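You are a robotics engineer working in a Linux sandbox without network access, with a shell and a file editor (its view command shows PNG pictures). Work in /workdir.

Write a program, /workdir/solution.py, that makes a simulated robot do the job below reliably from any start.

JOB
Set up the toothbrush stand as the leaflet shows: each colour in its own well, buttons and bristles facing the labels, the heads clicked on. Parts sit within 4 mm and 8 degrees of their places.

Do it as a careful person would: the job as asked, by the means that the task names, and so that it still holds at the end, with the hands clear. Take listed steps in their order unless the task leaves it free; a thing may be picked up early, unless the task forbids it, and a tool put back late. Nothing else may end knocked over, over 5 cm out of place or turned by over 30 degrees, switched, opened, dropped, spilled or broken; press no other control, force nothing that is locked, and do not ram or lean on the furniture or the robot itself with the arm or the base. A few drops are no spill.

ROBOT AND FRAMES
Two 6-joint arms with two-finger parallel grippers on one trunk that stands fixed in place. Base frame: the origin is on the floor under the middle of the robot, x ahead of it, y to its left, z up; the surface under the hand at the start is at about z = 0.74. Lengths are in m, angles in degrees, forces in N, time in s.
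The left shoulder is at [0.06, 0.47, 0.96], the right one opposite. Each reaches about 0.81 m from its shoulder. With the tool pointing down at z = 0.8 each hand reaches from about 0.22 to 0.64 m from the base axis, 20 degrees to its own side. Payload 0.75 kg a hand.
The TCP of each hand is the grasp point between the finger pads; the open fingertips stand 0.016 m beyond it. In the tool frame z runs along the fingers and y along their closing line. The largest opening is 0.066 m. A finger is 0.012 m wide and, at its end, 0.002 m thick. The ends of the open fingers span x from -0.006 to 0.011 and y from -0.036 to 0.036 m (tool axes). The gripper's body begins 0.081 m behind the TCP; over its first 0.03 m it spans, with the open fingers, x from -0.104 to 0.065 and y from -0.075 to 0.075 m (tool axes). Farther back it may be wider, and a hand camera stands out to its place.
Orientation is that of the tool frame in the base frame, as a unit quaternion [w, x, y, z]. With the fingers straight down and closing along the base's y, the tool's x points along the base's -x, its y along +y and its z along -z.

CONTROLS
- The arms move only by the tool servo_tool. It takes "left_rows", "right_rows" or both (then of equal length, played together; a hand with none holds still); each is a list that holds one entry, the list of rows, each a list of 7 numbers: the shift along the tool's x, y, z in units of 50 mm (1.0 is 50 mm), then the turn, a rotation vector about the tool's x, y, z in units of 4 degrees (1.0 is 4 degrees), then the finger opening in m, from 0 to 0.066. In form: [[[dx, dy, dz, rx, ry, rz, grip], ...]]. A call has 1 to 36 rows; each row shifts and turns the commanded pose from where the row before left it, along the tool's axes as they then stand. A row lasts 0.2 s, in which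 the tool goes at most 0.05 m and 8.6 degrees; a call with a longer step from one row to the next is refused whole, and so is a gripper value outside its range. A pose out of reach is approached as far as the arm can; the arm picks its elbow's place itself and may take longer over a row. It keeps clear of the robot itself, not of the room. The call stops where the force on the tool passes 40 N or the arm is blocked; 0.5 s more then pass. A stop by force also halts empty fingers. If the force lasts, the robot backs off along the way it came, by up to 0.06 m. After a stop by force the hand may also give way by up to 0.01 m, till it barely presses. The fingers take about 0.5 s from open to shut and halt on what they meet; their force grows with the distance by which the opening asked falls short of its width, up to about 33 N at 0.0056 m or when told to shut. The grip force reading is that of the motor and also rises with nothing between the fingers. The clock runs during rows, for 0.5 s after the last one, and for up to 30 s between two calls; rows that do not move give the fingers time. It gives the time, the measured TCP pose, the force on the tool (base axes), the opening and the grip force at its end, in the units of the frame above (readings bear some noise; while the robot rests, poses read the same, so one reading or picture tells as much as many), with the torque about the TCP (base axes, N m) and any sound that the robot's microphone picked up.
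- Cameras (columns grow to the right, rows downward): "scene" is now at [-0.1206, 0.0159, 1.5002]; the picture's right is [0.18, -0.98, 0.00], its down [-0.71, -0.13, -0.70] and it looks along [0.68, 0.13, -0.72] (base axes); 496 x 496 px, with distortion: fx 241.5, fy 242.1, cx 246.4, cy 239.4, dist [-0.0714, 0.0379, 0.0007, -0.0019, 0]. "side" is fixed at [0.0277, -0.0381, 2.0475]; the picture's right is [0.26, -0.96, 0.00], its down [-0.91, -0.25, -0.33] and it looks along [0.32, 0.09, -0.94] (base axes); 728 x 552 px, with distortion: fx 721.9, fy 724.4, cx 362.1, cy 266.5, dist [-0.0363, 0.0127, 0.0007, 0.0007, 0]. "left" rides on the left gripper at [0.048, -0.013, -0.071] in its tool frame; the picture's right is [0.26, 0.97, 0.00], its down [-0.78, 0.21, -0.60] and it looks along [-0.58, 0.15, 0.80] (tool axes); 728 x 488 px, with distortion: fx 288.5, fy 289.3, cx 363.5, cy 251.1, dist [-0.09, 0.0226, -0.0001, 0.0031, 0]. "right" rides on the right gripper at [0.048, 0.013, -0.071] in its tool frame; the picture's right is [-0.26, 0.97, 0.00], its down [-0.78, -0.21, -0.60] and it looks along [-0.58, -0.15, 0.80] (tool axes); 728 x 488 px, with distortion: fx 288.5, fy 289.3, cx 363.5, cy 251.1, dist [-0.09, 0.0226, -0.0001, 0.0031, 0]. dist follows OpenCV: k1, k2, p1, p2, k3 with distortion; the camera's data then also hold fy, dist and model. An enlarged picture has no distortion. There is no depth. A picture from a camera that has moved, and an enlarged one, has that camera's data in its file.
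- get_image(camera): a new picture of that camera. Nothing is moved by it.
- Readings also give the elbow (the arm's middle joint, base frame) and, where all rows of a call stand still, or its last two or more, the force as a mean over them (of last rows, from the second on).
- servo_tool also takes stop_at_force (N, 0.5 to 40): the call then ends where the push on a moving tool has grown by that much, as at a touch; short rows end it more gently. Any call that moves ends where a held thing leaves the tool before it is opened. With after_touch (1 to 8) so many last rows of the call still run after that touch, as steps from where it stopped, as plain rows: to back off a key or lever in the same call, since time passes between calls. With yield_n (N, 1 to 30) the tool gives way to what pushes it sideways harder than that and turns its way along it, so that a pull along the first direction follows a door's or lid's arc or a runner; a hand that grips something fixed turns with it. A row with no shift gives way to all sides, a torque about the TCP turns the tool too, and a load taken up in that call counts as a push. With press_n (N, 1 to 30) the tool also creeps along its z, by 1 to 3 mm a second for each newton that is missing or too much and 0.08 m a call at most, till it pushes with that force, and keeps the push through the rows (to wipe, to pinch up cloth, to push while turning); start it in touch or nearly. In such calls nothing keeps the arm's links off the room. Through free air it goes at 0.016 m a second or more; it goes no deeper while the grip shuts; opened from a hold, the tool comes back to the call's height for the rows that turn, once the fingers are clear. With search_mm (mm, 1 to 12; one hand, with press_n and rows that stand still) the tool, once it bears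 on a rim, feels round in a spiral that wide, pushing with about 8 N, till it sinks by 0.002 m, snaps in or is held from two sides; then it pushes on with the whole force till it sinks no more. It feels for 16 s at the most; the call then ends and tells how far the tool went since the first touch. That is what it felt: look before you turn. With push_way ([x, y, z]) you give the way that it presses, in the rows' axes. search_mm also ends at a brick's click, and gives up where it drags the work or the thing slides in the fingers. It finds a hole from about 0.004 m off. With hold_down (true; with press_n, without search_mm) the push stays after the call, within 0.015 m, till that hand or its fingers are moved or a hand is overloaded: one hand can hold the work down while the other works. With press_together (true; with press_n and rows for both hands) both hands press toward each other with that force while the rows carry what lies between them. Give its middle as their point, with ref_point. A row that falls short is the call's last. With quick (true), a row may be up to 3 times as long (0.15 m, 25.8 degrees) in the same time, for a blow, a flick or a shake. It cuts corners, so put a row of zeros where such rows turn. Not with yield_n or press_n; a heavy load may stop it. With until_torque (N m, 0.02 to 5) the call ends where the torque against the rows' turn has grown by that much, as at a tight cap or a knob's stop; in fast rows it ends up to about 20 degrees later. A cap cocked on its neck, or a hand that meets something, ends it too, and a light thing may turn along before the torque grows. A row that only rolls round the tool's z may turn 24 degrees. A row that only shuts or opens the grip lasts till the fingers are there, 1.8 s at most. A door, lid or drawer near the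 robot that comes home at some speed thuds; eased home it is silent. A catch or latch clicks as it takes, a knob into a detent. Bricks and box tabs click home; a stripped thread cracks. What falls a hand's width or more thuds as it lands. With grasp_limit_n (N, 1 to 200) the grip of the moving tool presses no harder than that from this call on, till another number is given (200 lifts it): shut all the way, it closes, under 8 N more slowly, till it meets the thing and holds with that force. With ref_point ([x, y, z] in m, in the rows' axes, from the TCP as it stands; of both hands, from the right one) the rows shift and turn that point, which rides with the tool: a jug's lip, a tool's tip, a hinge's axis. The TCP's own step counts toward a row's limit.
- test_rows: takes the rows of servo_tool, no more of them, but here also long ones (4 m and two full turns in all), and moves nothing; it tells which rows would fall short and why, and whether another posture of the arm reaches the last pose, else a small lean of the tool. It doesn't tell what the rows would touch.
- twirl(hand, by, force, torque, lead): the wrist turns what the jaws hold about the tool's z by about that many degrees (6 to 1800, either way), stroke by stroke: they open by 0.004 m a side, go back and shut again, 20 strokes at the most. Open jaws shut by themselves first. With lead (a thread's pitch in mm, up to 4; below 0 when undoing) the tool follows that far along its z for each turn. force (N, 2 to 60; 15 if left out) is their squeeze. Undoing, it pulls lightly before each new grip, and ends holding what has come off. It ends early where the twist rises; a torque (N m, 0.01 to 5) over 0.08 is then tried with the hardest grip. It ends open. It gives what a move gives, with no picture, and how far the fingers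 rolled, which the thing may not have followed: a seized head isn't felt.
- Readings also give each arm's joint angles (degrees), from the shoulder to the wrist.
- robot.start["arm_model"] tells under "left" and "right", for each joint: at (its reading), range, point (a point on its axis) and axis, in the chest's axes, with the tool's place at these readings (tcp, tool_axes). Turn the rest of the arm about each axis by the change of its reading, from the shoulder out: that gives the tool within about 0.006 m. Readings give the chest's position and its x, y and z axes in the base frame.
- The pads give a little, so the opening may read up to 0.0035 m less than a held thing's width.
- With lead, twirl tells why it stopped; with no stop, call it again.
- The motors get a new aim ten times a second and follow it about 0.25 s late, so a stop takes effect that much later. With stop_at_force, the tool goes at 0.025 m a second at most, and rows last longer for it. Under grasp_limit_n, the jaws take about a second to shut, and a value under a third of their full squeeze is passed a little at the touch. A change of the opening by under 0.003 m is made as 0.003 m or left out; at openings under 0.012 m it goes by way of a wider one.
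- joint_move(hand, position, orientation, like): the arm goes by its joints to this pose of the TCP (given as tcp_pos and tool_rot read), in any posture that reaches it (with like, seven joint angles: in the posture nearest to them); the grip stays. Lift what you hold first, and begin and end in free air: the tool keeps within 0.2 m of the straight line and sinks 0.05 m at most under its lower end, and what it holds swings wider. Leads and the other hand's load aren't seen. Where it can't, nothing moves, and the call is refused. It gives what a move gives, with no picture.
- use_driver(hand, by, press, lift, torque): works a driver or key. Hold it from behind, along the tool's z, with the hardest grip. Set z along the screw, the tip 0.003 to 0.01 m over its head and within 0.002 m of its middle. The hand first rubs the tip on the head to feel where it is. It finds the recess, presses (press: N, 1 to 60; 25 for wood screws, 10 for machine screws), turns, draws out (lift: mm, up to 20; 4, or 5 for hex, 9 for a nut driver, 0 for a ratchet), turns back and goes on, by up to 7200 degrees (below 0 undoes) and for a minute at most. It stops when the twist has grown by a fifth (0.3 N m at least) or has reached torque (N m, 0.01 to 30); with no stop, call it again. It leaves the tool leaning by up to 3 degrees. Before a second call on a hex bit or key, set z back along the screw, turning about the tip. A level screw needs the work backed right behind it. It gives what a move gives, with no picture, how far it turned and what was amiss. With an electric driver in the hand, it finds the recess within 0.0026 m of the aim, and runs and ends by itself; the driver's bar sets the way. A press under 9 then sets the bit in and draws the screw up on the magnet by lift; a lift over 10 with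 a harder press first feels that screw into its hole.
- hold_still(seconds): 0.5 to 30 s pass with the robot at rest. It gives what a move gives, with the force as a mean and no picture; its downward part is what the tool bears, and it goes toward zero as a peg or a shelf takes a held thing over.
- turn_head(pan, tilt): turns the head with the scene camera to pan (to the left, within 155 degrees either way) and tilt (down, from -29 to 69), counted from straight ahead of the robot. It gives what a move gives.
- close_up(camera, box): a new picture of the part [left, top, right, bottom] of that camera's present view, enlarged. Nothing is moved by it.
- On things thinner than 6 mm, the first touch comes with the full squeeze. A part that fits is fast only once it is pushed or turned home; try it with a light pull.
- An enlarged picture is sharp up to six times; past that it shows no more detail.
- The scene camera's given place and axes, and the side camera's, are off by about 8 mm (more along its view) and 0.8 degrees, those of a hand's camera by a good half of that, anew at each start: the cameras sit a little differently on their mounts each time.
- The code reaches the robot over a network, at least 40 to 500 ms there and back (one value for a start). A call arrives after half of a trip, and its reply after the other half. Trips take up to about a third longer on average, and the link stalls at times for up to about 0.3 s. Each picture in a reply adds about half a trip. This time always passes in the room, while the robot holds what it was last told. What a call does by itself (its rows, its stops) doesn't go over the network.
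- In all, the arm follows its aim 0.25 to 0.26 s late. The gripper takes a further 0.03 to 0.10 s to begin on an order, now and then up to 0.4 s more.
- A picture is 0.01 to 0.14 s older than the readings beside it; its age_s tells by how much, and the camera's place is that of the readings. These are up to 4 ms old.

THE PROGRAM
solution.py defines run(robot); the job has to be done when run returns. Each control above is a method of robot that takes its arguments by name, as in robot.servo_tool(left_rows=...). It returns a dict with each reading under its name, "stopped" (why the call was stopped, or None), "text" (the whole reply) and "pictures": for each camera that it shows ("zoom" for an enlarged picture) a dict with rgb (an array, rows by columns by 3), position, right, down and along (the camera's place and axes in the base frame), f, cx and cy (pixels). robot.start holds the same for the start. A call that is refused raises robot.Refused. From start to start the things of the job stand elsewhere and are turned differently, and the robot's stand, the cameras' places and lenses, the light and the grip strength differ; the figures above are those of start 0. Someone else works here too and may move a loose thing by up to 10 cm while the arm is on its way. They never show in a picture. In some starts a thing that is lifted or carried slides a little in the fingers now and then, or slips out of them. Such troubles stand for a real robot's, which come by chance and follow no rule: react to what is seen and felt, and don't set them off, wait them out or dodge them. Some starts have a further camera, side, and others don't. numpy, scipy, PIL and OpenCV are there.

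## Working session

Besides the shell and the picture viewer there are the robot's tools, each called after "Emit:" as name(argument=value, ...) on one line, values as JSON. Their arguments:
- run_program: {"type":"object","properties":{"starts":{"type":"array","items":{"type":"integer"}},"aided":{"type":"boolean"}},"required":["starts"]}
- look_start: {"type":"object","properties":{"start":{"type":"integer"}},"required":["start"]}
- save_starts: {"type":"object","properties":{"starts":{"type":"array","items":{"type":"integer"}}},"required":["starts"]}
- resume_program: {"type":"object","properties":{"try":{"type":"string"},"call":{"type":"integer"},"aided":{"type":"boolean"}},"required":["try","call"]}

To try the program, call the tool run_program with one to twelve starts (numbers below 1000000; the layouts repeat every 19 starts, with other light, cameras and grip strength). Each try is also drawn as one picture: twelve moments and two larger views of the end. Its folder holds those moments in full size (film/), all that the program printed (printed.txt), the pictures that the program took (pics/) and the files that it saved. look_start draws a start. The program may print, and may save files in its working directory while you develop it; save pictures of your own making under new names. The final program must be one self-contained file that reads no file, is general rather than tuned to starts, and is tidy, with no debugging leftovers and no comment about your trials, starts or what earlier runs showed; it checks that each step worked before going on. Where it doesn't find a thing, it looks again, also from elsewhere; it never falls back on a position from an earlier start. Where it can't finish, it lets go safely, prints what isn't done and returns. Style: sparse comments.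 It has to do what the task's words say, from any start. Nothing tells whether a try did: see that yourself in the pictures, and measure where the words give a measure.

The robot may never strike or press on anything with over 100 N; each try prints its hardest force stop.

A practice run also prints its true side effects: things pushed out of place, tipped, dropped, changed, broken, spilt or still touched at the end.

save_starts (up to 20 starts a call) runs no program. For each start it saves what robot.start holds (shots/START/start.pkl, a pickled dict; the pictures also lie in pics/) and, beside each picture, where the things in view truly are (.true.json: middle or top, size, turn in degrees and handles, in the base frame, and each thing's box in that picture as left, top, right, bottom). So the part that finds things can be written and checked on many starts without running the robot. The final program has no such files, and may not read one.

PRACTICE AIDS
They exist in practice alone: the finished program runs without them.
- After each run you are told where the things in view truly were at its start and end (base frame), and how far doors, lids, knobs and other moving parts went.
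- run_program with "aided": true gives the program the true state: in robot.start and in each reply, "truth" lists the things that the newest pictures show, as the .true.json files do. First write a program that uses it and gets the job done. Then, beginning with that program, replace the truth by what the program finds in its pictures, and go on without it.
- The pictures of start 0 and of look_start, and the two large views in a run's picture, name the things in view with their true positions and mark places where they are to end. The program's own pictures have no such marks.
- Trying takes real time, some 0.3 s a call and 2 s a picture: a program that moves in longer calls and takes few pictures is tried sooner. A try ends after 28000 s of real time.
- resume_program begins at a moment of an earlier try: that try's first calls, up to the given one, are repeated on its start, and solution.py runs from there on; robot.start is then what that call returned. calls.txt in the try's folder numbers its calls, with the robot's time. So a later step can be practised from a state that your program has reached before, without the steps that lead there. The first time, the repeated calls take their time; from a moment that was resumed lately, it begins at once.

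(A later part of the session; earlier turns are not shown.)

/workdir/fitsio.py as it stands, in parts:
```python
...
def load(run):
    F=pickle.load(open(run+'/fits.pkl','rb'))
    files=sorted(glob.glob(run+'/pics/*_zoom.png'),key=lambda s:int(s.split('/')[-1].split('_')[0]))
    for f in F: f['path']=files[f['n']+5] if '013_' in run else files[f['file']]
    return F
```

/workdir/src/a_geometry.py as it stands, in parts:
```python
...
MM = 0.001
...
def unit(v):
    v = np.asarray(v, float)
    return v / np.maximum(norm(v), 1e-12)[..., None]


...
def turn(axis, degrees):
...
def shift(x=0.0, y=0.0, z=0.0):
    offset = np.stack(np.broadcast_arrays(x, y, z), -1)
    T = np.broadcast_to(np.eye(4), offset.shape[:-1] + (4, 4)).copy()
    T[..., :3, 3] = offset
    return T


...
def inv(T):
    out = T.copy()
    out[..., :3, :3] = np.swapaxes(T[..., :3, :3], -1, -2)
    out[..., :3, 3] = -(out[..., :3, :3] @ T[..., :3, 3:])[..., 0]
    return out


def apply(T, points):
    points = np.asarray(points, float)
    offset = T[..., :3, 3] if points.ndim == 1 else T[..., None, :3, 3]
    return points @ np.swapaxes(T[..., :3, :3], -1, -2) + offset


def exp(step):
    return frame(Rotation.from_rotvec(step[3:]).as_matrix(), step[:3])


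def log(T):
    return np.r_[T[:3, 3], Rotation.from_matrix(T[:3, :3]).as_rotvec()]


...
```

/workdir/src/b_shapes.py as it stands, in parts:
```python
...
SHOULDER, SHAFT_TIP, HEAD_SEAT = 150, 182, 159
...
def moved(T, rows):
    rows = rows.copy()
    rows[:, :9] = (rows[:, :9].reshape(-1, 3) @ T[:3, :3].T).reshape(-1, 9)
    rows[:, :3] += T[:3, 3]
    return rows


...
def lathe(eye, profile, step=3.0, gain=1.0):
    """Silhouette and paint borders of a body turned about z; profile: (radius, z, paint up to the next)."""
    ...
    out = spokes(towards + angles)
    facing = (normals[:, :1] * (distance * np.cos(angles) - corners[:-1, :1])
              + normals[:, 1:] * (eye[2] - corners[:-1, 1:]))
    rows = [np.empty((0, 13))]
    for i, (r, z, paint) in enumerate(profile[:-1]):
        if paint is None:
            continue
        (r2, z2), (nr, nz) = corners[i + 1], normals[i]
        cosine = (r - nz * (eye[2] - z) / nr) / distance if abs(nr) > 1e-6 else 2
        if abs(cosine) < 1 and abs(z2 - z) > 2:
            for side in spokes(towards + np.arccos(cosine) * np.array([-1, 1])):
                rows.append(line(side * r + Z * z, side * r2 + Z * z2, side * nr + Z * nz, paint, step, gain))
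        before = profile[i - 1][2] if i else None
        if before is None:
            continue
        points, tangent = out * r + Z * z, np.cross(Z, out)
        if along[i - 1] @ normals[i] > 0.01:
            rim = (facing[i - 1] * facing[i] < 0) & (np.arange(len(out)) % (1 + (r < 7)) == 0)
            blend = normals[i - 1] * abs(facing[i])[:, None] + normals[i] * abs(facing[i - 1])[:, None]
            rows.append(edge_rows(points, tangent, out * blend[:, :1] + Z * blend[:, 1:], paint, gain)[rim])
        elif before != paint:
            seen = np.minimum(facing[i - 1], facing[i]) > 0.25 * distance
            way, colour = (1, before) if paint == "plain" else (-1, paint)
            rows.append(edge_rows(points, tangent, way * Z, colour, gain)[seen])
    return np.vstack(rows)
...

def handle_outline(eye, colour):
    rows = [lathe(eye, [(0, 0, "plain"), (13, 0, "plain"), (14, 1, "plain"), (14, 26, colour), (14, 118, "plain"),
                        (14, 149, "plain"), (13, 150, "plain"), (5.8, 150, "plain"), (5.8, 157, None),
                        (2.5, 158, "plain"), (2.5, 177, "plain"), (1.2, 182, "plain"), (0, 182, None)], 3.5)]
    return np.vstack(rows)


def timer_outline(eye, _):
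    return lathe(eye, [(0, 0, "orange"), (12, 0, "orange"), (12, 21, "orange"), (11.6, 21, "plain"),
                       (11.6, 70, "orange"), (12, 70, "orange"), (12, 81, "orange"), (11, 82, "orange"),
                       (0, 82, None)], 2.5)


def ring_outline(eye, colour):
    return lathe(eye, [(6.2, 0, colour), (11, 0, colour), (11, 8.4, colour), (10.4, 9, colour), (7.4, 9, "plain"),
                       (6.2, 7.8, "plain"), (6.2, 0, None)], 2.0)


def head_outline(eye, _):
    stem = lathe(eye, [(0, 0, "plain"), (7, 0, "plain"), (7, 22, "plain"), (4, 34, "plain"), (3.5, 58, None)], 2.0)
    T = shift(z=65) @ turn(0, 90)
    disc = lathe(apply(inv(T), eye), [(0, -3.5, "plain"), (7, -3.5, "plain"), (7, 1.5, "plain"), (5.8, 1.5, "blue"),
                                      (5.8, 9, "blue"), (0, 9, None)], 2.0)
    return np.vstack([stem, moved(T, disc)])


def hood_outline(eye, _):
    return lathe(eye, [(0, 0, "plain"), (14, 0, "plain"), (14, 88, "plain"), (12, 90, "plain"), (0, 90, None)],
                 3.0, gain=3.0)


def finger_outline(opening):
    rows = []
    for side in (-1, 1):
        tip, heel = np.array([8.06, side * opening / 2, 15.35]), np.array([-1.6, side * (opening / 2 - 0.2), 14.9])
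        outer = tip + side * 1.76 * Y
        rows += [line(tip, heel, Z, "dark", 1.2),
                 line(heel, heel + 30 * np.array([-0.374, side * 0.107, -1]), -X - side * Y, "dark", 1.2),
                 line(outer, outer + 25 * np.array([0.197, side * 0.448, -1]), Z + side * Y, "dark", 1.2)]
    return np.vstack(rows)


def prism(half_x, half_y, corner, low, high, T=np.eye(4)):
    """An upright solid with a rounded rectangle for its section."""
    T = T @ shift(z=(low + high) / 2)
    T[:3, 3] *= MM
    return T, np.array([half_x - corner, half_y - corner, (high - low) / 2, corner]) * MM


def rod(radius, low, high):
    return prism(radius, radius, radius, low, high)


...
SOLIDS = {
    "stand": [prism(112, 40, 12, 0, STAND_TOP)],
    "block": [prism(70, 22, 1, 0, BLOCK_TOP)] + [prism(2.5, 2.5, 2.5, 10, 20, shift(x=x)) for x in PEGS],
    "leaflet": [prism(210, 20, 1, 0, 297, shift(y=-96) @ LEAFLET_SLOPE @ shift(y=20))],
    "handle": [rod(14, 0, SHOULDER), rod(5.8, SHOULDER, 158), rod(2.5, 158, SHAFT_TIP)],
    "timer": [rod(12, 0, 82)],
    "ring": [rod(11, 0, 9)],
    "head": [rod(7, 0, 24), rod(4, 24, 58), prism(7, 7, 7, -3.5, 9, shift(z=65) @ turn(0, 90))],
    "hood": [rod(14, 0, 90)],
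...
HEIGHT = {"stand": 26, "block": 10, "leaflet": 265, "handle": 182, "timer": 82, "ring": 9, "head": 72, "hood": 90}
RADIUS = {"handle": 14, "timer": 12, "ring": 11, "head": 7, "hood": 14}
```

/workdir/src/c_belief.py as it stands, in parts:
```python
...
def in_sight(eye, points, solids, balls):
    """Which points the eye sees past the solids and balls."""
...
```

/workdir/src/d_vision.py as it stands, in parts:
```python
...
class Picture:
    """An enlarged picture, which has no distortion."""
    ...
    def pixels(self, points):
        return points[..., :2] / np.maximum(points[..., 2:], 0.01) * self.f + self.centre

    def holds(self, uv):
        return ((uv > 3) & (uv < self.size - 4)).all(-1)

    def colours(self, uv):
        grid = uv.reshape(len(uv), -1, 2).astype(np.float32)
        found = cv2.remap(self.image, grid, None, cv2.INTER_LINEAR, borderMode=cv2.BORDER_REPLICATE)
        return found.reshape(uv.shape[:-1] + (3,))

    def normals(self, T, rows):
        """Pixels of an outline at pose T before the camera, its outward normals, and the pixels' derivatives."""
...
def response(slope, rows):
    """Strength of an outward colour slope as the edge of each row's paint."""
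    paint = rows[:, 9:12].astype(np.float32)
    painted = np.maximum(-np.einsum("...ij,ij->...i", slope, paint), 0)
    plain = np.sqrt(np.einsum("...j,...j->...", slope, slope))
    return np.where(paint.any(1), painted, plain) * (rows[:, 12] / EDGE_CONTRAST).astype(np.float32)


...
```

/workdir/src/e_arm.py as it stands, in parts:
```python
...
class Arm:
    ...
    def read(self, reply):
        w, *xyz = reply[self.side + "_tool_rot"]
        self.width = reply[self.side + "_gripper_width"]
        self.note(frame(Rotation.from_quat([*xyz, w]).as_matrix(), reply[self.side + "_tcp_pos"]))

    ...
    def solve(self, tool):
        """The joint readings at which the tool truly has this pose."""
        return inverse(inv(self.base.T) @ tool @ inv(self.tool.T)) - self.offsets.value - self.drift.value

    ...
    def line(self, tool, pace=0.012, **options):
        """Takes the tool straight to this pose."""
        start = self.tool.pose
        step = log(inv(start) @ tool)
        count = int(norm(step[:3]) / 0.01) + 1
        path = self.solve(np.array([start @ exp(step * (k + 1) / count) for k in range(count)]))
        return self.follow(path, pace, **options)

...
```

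View /workdir/pics/m.png

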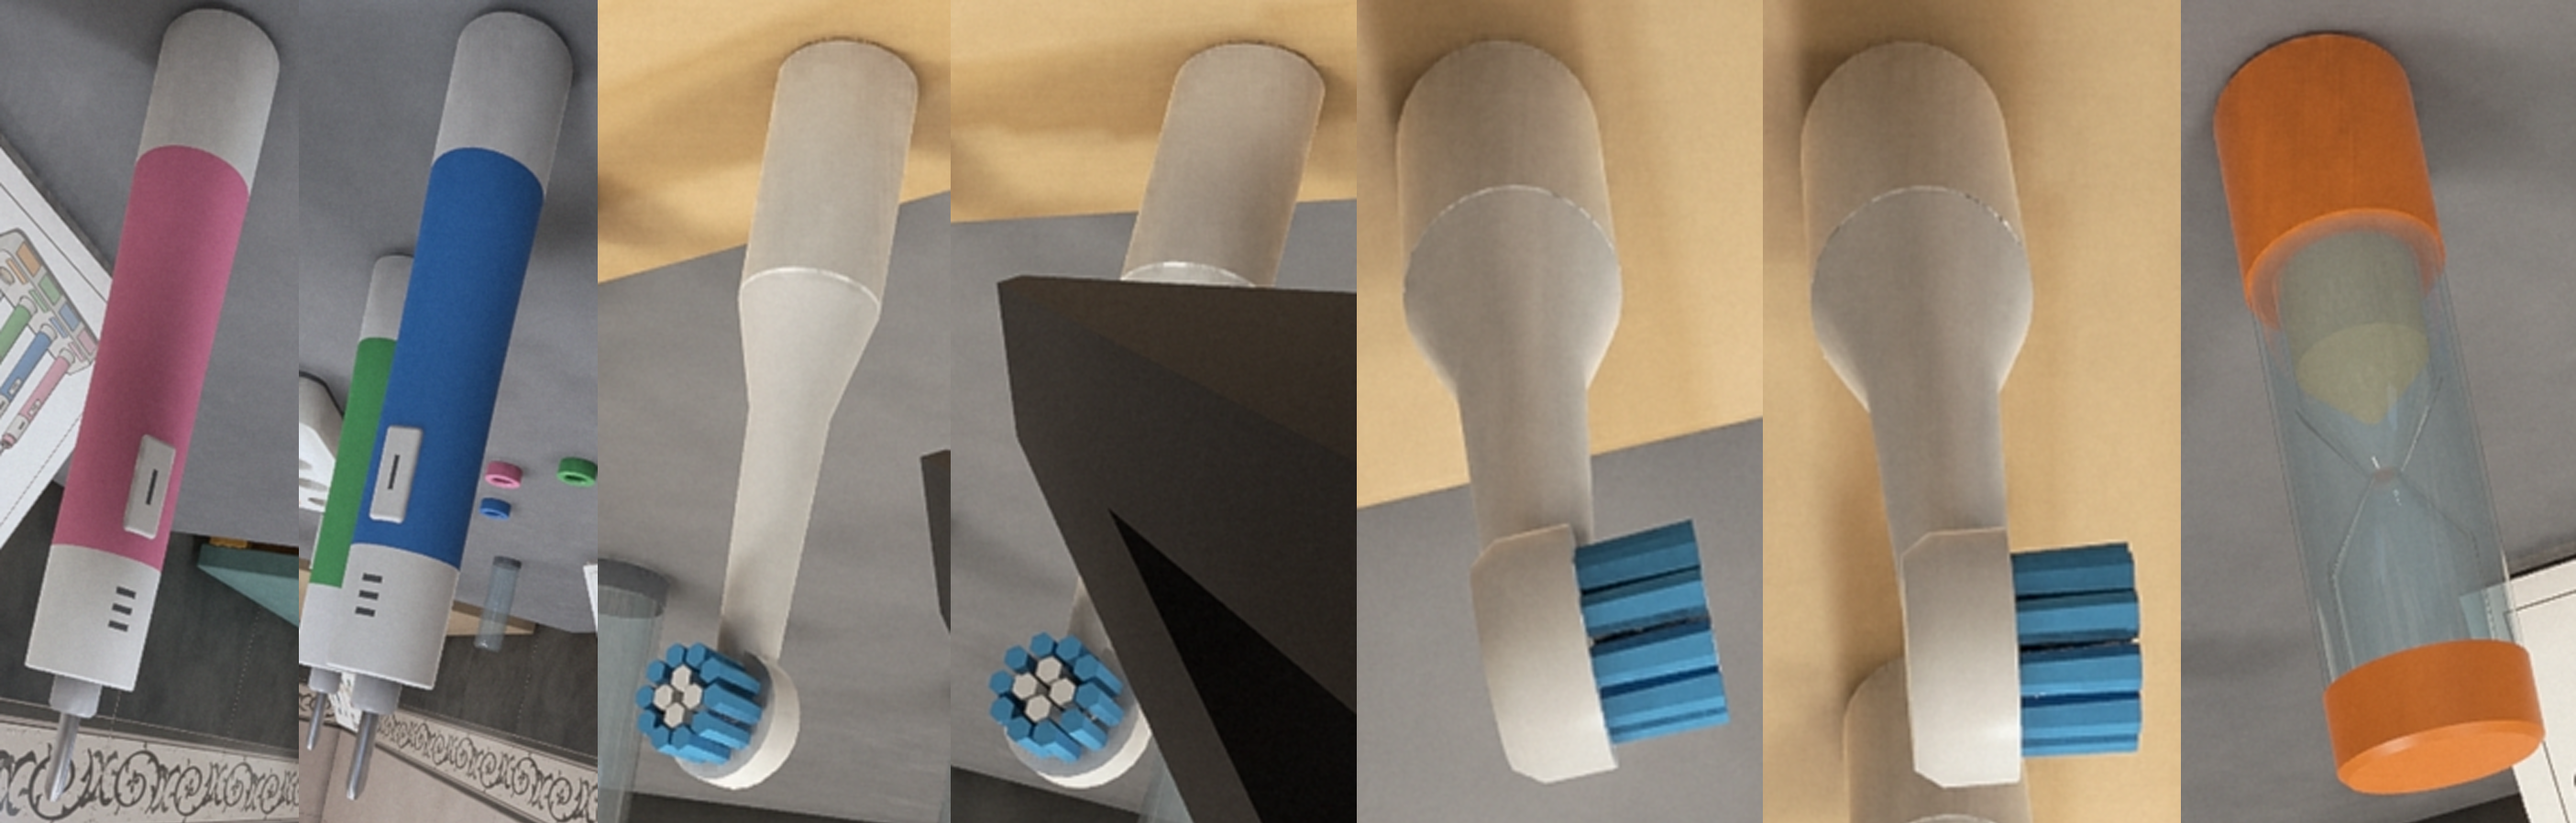

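```bash
cd /workdir && cat > tune.py <<'EOF'
import sys,fitsio,numpy as np,cv2
exec(''.join(open(f'src/{n}').read() for n in ('a_geometry.py','b_shapes.py','c_belief.py','d_vision.py')))
np.set_printoptions(precision=2,suppress=True,linewidth=200)
class Cam: pass
def pic(f):
    c=Cam(); c.balance=f['balance']; return Picture(c,dict(rgb=cv2.imread(f['path'])[...,::-1],f=f['f'],cx=f['c'][0],cy=f['c'][1]))
def edges(P,T,rows,reach,width):
    uv,normal,J=P.normals(T,rows); J=(normal[:,None]@J)[:,0]
    tangent,steps=normal[:,::-1]*[1,-1],np.arange(-reach-1,reach+2)
    grid=uv[:,None,None]+normal[:,None,None]*steps[:,None,None]+tangent[:,None,None]*np.array([-2.4,-1.2,0,1.2,2.4])[:,None]
    profile=P.colours(grid).mean(2); s=response(np.swapaxes(profile[:,2:]-profile[:,:-2],0,1),rows).T
    l,m,r=s[:,:-2],s[:,1:-1],s[:,2:]; peak=(m>=l)&(m>r)&(m>.35); place=steps[2:-2]+.5*(l-r)/np.minimum(l-2*m+r,-1e-6)
    like=peak*m/(m+1)/(1+(place/width)**2)**2; k=like.argmax(1); e=np.arange(len(rows))
    return uv,normal,J,place[e,k],like[e,k]
def tune(F,shape,p0,sd0,solids,widths=(8,8,6,5,4,3,2,1.5,1,1,.8,.8),inflate=2,out='pics/m.png',H=800):
    names=list(p0); p=np.array([p0[n] for n in names],float); pri=np.array([sd0.get(n,1.5) for n in names]); base=p.copy()
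    Ps=[pic(f) for f in F]; Ts=[f['T'] for f in F]; N=len(p)
    def rows_of(f,T,p):
        r=shape(inv(T)[:3,3]/MM,f['colour'],dict(zip(names,p))); r[:,:3]*=MM; return r
    for w in widths:
        A=np.zeros((N+6*len(F),)*2); b=np.zeros(len(A)); A[:N,:N]=np.diag(pri**-2.); b[:N]=(base-p)/pri**2; res=[]
        for i,(f,P,T) in enumerate(zip(F,Ps,Ts)):
            r=rows_of(f,T,p); ok=P.holds(P.pixels(apply(T,r[:,:3])))&in_sight(inv(T)[:3,3],r[:,:3],solids,np.array([[9,9,9,.001]]))
            uv,n,J,miss,like=edges(P,T,r,14,w); D=np.zeros((len(r),N))
            for k in range(N):
                for h in (1e-3,-1e-3):
                    r2=rows_of(f,T,p+h*np.eye(N)[k])
                    if len(r2)==len(r): D[:,k]=((P.pixels(apply(T,r2[:,:3]))-uv)*n).sum(1)/h; break
            G=np.zeros((len(r),len(A))); G[:,:N]=D; s=slice(N+6*i,N+6*i+6); G[:,s]=J; W=like*ok/.7**2
            A+=G.T@(G*W[:,None]); b+=G.T@(W*miss); I=np.linalg.inv(f['cov']*inflate**2); A[s,s]+=I; b[s]-=I@log(inv(f['T0'])@T)
            res.append((uv[ok],np.where(like>0,miss,99)[ok]))
        x=np.linalg.solve(A,b); p=p+x[:N]; Ts=[T@exp(x[N+6*i:N+6*i+6]) for i,T in enumerate(Ts)]
    sd=np.sqrt(np.diag(np.linalg.inv(A)))[:N]
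    print('  '.join(f'{n}={v:.2f}({s:.2f})' for n,v,s in zip(names,p,sd))); print('q',np.array([(abs(m)<1.2).mean() for _,m in res]))
    ims=[]
    for f,(uv,m) in zip(F,res):
        im=cv2.imread(f['path']); lo=np.maximum(uv.min(0)-12,0).astype(int); hi=(uv.max(0)+12).astype(int); c=im[lo[1]:hi[1],lo[0]:hi[0]]; s=H/c.shape[0]
        c=cv2.resize(c,None,fx=s,fy=s,interpolation=cv2.INTER_CUBIC)
        for q,e in zip(uv,m): cv2.circle(c,tuple(int(v) for v in ((q-lo+.5)*s-.5)*8),16,(0,255,0) if abs(e)<1.2 else (0,0,255),-1,cv2.LINE_AA,3)
        ims.append(c[:H-2])
    cv2.imwrite(out,np.hstack(ims)); return dict(zip(names,p)),Ts,Ps
EOF
cat > t1.py <<'EOF'
exec(open('tune.py').read())
F=[f for f in fitsio.load('runs/013_start0') if f['cam']!='scene']
def handle(eye,c,p):
    return lathe(eye,[(0,0,"plain"),(p['r0']-1,0,"plain"),(p['r0'],p['z0'],"plain"),(p['r0'],p['s0']-.01,None),(p['rs'],p['s0']-.005,'plain'),(p['rs'],p['s0'],c),(p['rs'],p['s1'],"plain"),(p['rs'],p['s1']+.01,None),(p['r1'],p['s1']+.02,'plain'),
      (p['r1'],p['sh']-.5,"plain"),(p['r1']-.5,p['sh'],"plain"),(p['rb'],p['sh'],"plain"),(p['rb'],p['zb'],None),(p['rp'],p['zb']+1,"plain"),(p['rp'],p['zp'],"plain"),(p['rt'],p['zt'],"plain"),(0,p['zt'],None)],3.5)
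p,Ts,Ps=tune([f for f in F if f['kind']=='handle'],handle,dict(r0=14,z0=1,s0=26,rs=14,s1=118,r1=14,sh=150,rb=5.8,zb=157,rp=2.5,zp=177,rt=1.2,zt=182),dict(z0=.2,zt=.3,rs=.2),SOLIDS['handle'])
# unwrap
ims=[]
for T,P in zip(Ts,Ps):
    a,z=np.meshgrid(np.radians(np.arange(-60,60,.5)),np.arange(140,85,-.125)); pts=np.stack([14*np.sin(a),-14*np.cos(a),z],-1)*MM
    ims.append(P.colours(P.pixels(apply(T,pts.reshape(-1,3))).reshape(a.shape+(2,))))
cv2.imwrite('pics/m3.png',np.hstack(ims)[...,::-1]*1.3)
import pickle; pickle.dump(Ts,open('/tmp/hT.pkl','wb'))
def timer(eye,c,p):
    return lathe(eye,[(0,0,"orange"),(p['r0'],0,"orange"),(p['r0'],p['z0'],"orange"),(p['rg'],p['z0'],"plain"),(p['rg'],p['z1'],"orange"),(p['r1'],p['z1'],"orange"),(p['r1'],p['h']-p['c'],"orange"),(p['r1']-p['c'],p['h'],"orange"),(0,p['h'],None)],2.5)
tune([f for f in F if f['kind']=='timer'],timer,dict(r0=12,z0=21,rg=11.6,z1=71,r1=12,h=82,c=.6),dict(h=.3,c=.2),SOLIDS['timer'],out='pics/m2.png')
def ring(eye,c,p):
    return lathe(eye,[(p['ri'],0,c),(p['r']-p['c0'],0,c),(p['r'],p['c0'],c),(p['r'],p['h']-p['c'],c),(p['r']-p['c'],p['h'],c),(p['ri']+p['ci'],p['h'],"plain"),(p['ri'],p['h']-p['ci'],"plain"),(p['ri'],0,None)],2.)
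tune([f for f in F if f['kind']=='ring'],ring,dict(ri=6.2,r=11,h=9,c=.6,ci=1.2,c0=.3),dict(h=.3,r=.3,c=.3,c0=.3,ci=.3),[],out='pics/m4.png',H=400)
def hood(eye,c,p):
    return lathe(eye,[(0,0,"plain"),(p['r0'],0,"plain"),(p['r1'],p['h']-p['c'],"plain"),(p['r1']-p['c'],p['h'],"plain"),(0,p['h'],None)],3.,gain=3.)
tune([f for f in F if f['kind']=='hood'],hood,dict(r0=14,r1=14,h=90,c=1),dict(h=.3,r0=.3),SOLIDS['hood'],out='pics/m5.png',widths=(3,2,1.5,1,1,.8))
EOF
python3 t1.py
```

```text
r0=14.07(0.04)  z0=1.11(0.14)  s0=29.12(0.14)  rs=13.71(0.03)  s1=119.08(0.21)  r1=14.03(0.04)  sh=149.59(0.20)  rb=6.03(0.05)  zb=157.00(1.50)  rp=2.47(0.02)  zp=178.50(0.02)  rt=1.24(0.11)  zt=181.85(0.22)
q [0.88 0.95 0.86 0.86 0.94 0.86]
r0=12.09(0.05)  z0=22.00(0.13)  rg=11.81(0.05)  z1=71.98(0.24)  r1=12.04(0.06)  h=81.92(0.24)  c=0.76(0.15)
q [0.83 0.96 0.94]
ri=6.44(0.03)  r=11.47(0.04)  h=8.76(0.08)  c=0.55(0.09)  ci=1.30(0.10)  c0=0.14(0.11)
q [0.87 0.86 0.87 0.87 0.73 0.87]
r0=14.18(0.04)  r1=14.05(0.03)  h=90.26(0.18)  c=2.56(0.17)
q [0.94 0.67 0.9  0.94 0.93 0.9  0.9  0.94 0.95][ WARN:0@2.199] global loadsave.cpp:1063 imwrite_ Unsupported depth image for selected encoder is fallbacked to CV_8U.
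```

View /workdir/pics/m.png

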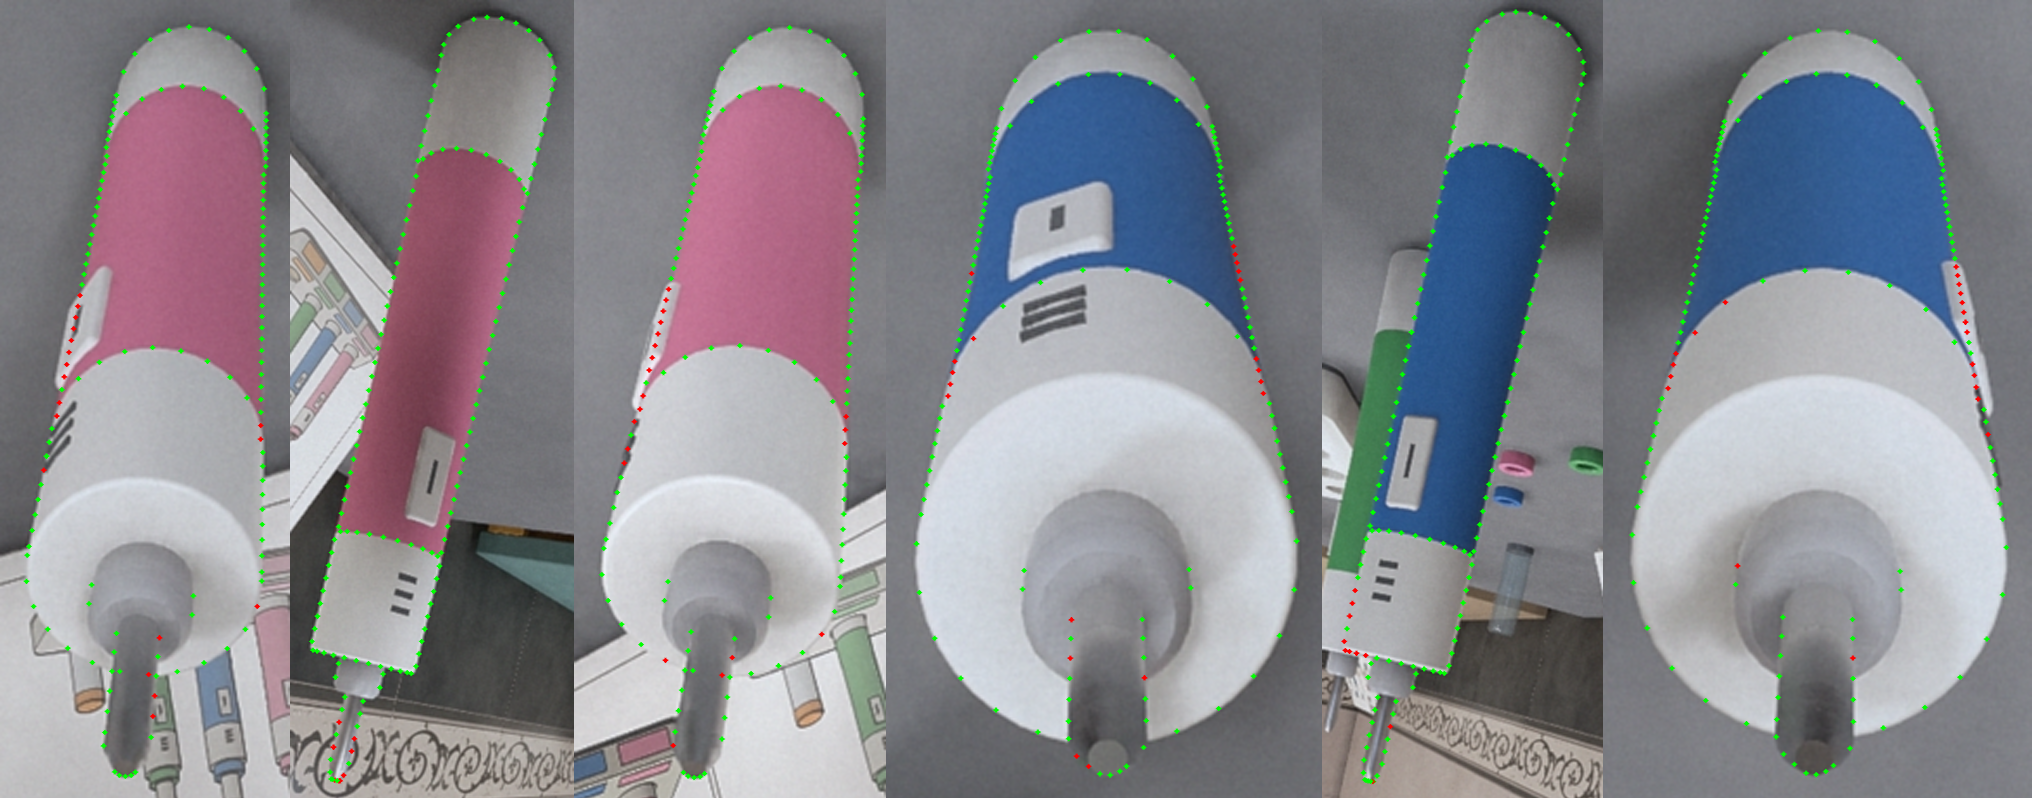

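View /workdir/pics/m3.png

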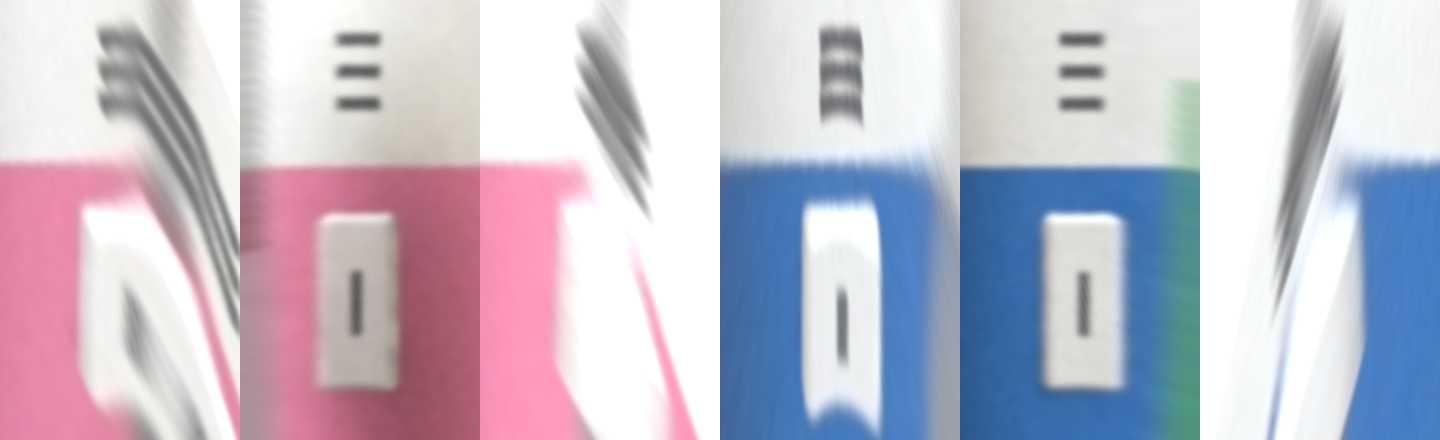

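View /workdir/pics/m4.png

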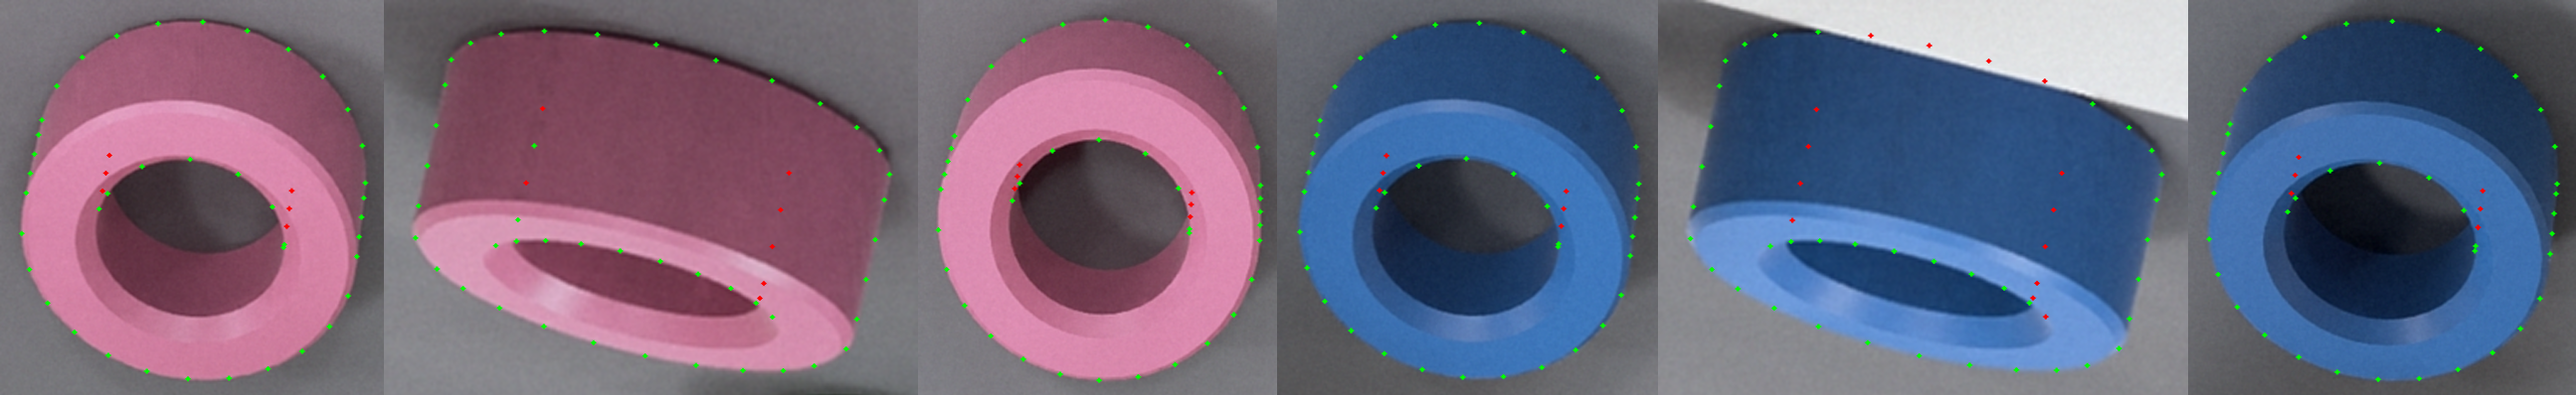

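View /workdir/pics/m5.png

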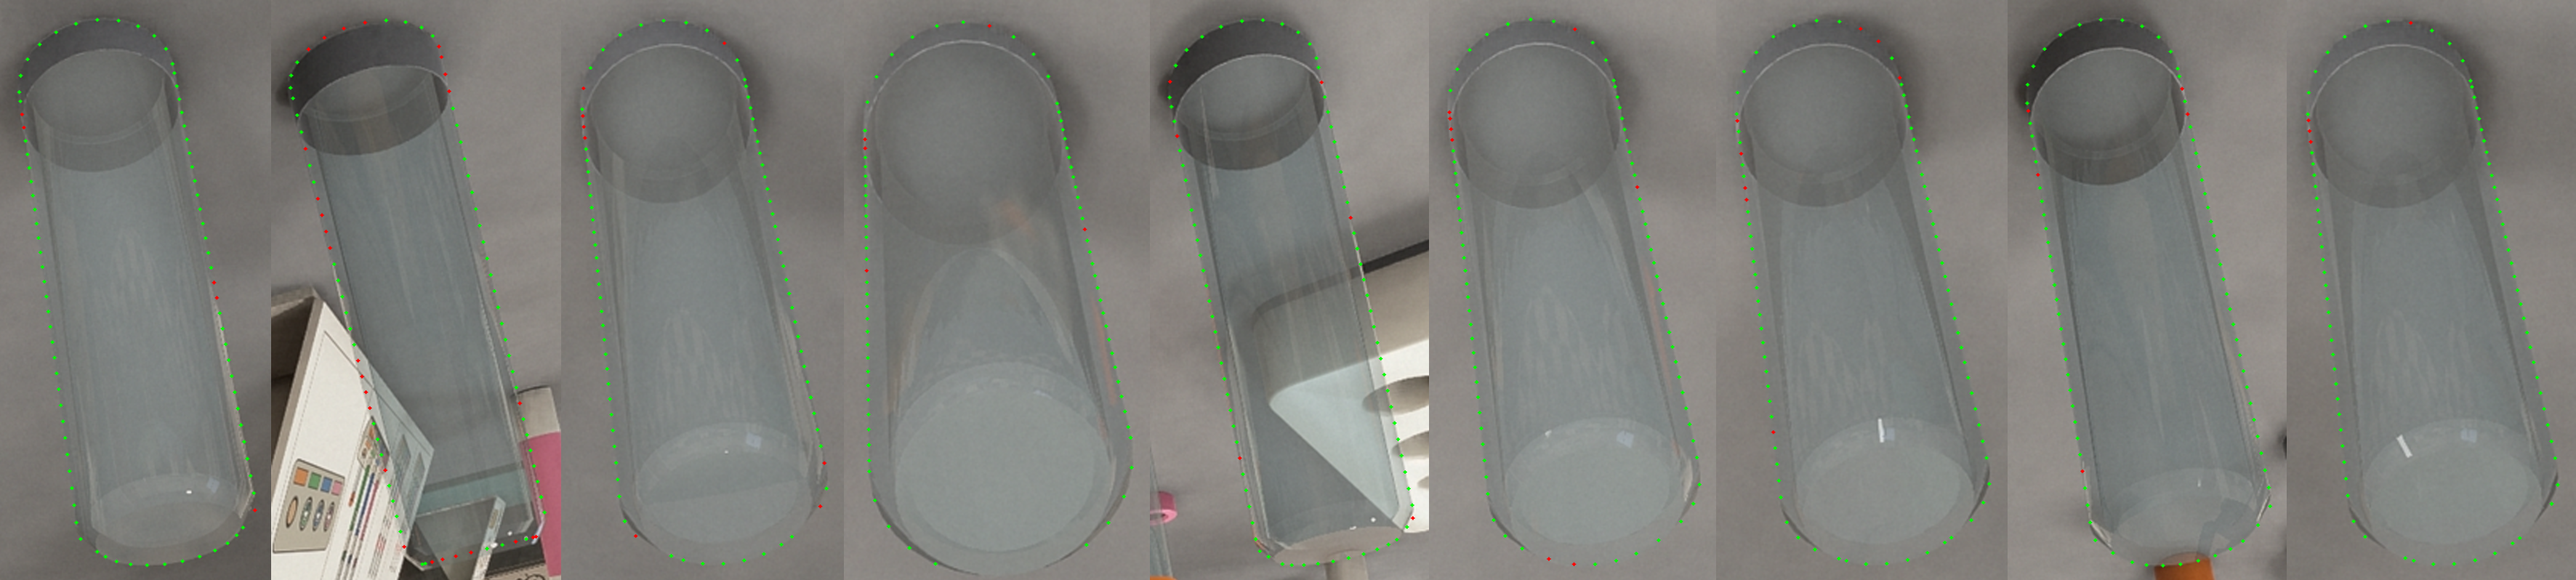

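```bash
cd /workdir && cat > t2.py <<'EOF'
exec(open('tune.py').read())
F=[f for f in fitsio.load('runs/013_start0') if f['cam']!='scene']
def handle(eye,c,p):
    rows=[lathe(eye,[(0,0,"plain"),(13,0,"plain"),(14,1,"plain"),(p['ra'],p['s0'],c),(p['rm'],p['zm'],c),(p['rs'],p['s1'],"plain"),
      (14,149.2,"plain"),(13.4,149.8,"plain"),(6,149.8,"plain"),(6,156,None),(2.5,158,"plain"),(2.5,178.5,"plain"),(1.25,182,"plain"),(0,182,None)],3.5)]
    for s in (-1,1):
        if unit((eye-[s*p['bx'],-p['by'],102])[:2])@unit([s*.35,-1])>.45:
            rows.append(line((s*p['bx'],-p['by'],94),(s*p['bx'],-p['by'],111),-s*X,c,2.5))
            rows.append(line((s*p['dx'],-p['dy'],126.2),(s*p['dx'],-p['dy'],135.8),s*X,'dark',4)*1)
            rows[-1][:,2]=[127,135]
            rows.append(line((s*p['lx'],-p['ly'],99),(s*p['lx'],-p['ly'],105),s*X,'dark',2))
    return np.vstack(rows)
p,Ts,Ps=tune([f for f in F if f['kind']=='handle'],handle,dict(ra=14,s0=29.1,rm=13.5,zm=70,rs=14,s1=119,bx=4.7,by=14,dx=2.7,dy=14,lx=.6,ly=15),dict(zm=20,by=.5,dy=.3,ly=.5),[rod(13,0,150)],widths=(3,3,2,2,1.5,1,1,.8,.8))
def head(eye,_,p):
    stem=lathe(eye,[(0,0,"plain"),(p['r0'],0,"plain"),(p['r1'],p['z1'],"plain"),(p['r2'],p['z2'],"plain"),(p['r3'],57,None)],2.)
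    T=shift(z=p['zc'])@turn(0,90)
    disc=lathe(apply(inv(T),eye),[(0,p['y0'],"plain"),(p['rd']-p['c'],p['y0'],"plain"),(p['rd'],p['y0']+p['c'],"plain"),(p['rd'],p['y1'],"plain"),(p['rb'],p['y1'],"blue"),(p['rb'],p['y2'],"blue"),(0,p['y2'],None)],2.)
    return np.vstack([stem,moved(T,disc)])
tune([f for f in F if f['kind']=='head'],head,dict(r0=7,r1=7,z1=22,r2=4,z2=34,r3=3.3,zc=65,y0=-3.2,rd=6.5,c=1,y1=2,rb=5.4,y2=9),dict(r0=.3,c=.3),[rod(6.5,0,22),rod(3,22,58),prism(6,6,6,-2.8,2,shift(z=65)@turn(0,90)),prism(5,5,5,2,8.5,shift(z=65)@turn(0,90))],out='pics/m2.png')
def hood(eye,c,p):
    return lathe(eye,[(0,0,"plain"),(p['r0'],0,"plain"),(p['r0'],p['zb'],"clear"),(p['r1'],p['h']-p['c'],"plain"),(p['r1']-p['c2'],p['h'],"plain"),(0,p['h'],None)],3.,gain=3.)
tune([f for f in F if f['kind']=='hood'],hood,dict(r0=14,r1=14,h=90,c=2.5,c2=2.5,zb=8),dict(h=.3,r0=.3),SOLIDS['hood'],out='pics/m5.png',widths=(3,2,1.5,1,1,.8))
EOF
python3 t2.py
```

```text
ra=14.07(0.04)  s0=27.88(1.41)  rm=13.32(0.03)  zm=71.35(1.96)  rs=14.09(0.04)  s1=119.34(1.40)  bx=4.73(0.05)  by=13.55(0.21)  dx=2.57(0.06)  dy=14.10(0.20)  lx=0.67(0.06)  ly=14.77(0.21)
q [0.89 0.95 0.86 0.92 0.94 0.88]
r0=7.10(0.03)  r1=7.07(0.03)  z1=22.94(0.20)  r2=4.01(0.04)  z2=34.38(0.30)  r3=3.22(0.04)  zc=65.32(0.21)  y0=-3.11(0.04)  rd=6.53(0.04)  c=1.27(0.13)  y1=2.53(0.04)  rb=5.20(0.03)  y2=9.03(0.04)
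q [0.92 0.85 0.83 0.86 0.49 0.93]
r0=14.14(0.04)  r1=14.11(0.04)  h=90.36(0.18)  c=3.18(0.20)  c2=2.55(0.17)  zb=6.49(0.13)
q [0.66 0.54 0.75 0.79 0.79 0.82 0.84 0.85 0.85]
```

```bash
cd /workdir && python3 - <<'EOF'
s=open('src/b_shapes.py').read()
s=s.replace("cosine = (r - nz * (eye[2] - z) / nr) / distance if abs(nr) > 1e-6 else 2","cosine = (r - nz * (eye[2] - z) / nr) / distance if nr > 1e-6 else 2")
s=s.replace("if along[i - 1] @ normals[i] > 0.01:","if along[i - 1] @ normals[i] > 0.1:")
a=s.index("def handle_outline"); b=s.index("def finger_outline")
s=s[:a]+'''def handle_outline(eye, colour):
    rows = [lathe(eye, [(0, 0, "plain"), (13, 0, "plain"), (14, 1, "plain"), (14.05, 29.1, colour), (13.3, 71, colour),
                        (14.05, 119.1, "plain"), (14, 149.2, "plain"), (13.4, 149.8, "plain"), (6, 149.8, "plain"),
                        (6, 156, None), (2.5, 158, "plain"), (2.5, 178.5, "plain"), (1.25, 182, "plain"),
                        (0, 182, None)], 3.5)]
    for side in (-1, 1):
        if unit((eye - [4.7 * side, -14, 0])[:2]) @ unit([0.35 * side, -1]) > 0.45:
            rows += [line((4.73 * side, -13.55, 94), (4.73 * side, -13.55, 111), -side * X, colour, 2.5),
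                     line((0.65 * side, -14.8, 99), (0.65 * side, -14.8, 105), side * X, "dark", 2),
                     line((2.57 * side, -14.1, 125), (2.57 * side, -14.1, 137), side * X, "dark", 4)]
    return np.vstack(rows)


def timer_outline(eye, _):
    return lathe(eye, [(0, 0, "orange"), (12.05, 0, "orange"), (12.05, 22, "orange"), (11.8, 22, "plain"),
                       (11.8, 72, "orange"), (12.05, 72, "orange"), (12.05, 81.2, "orange"), (11.3, 82, "orange"),
                       (0, 82, None)], 2.5)


def ring_outline(eye, colour):
    return lathe(eye, [(6.45, 0, colour), (11.47, 0.1, colour), (11.47, 8.3, colour), (10.9, 8.85, colour),
                       (7.75, 8.85, "plain"), (6.45, 7.55, "plain"), (6.45, 0, None)], 2.0)


def head_outline(eye, _):
    stem = lathe(eye, [(0, 0, "plain"), (7.05, 0, "plain"), (7.05, 22.9, "plain"), (4, 34.3, "plain"),
                       (3.2, 57, None)], 2.0)
    T = shift(z=65.2) @ turn(0, 90)
    disc = lathe(apply(inv(T), eye), [(0, -3.1, "plain"), (5.25, -3.1, "plain"), (6.5, -1.85, "plain"),
                                      (6.5, 2.5, "plain"), (5.2, 2.5, "blue"), (5.2, 9, "blue"), (0, 9, None)], 2.0)
    return np.vstack([stem, moved(T, disc)])


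def hood_outline(eye, _):
    return lathe(eye, [(0, 0, "plain"), (14.12, 0, "plain"), (14.08, 87.2, "plain"), (11.55, 90.2, "plain"),
                       (0, 90.2, None)], 3.0, gain=3.0)


'''+s[b:]
s=s.replace('''"ring": [rod(11, 0, 9)],''','''"ring": [rod(11.5, 0, 9)],''').replace('''"ring": 11, "head"''','''"ring": 11.5, "head"''')
s=s.replace('''"head": [rod(7, 0, 24), rod(4, 24, 58), prism(7, 7, 7, -3.5, 9, shift(z=65) @ turn(0, 90))],''','''"head": [rod(7, 0, 23), rod(3.5, 23, 59), prism(5.6, 5.6, 5.6, -3, 9, shift(z=65.2) @ turn(0, 90))],''')
s=s.replace('''"handle": [rod(14, 0, SHOULDER), rod(5.8, SHOULDER, 158)''','''"handle": [rod(13.7, 0, SHOULDER), rod(6, SHOULDER, 158)''')
open('src/b_shapes.py','w').write(s)
EOF
python3 - <<'EOF'
import json,glob,collections
S=collections.defaultdict(set)
for f in glob.glob('/workdir/shots/*/pics/*.true.json'):
    for t in json.load(open(f))['things']: S[t['name']].add((tuple(t['size']),tuple(t['foot_top_z']),tuple(k for k in t if k not in('name','centre','size','yaw','tilt','foot_top_z','box'))))
for k,v in S.items(): print(k,v)
print(json.load(open('/workdir/shots/0/pics/000_scene.true.json')).keys())
EOF
ls shots
```

```text
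toothbrush stand {((0.224, 0.08, 0.026), (0.74, 0.766), ())}
pink brush handle {((0.028, 0.028, 0.182), (0.74, 0.922), ())}
pink ring {((0.022, 0.022, 0.009), (0.74, 0.749), ())}
brush hood {((0.028, 0.028, 0.09), (0.74, 0.83), ())}
blue brush handle {((0.028, 0.028, 0.182), (0.74, 0.922), ())}
blue ring {((0.022, 0.022, 0.009), (0.74, 0.749), ())}
green brush handle {((0.028, 0.028, 0.182), (0.74, 0.922), ())}
green ring {((0.022, 0.022, 0.009), (0.74, 0.749), ())}
sand timer {((0.024, 0.024, 0.082), (0.74, 0.822), ())}
brush head {((0.014, 0.016, 0.072), (0.75, 0.821), ())}
peg block {((0.14, 0.044, 0.02), (0.74, 0.76), ())}
toothbrush stand leaflet {((0.42, 0.193, 0.265), (0.74, 1.005), ())}
dict_keys(['time_s', 'things'])
0
1
10
11
12
13
14
15
16
17
18
2
3
4
5
6
7
8
9
```

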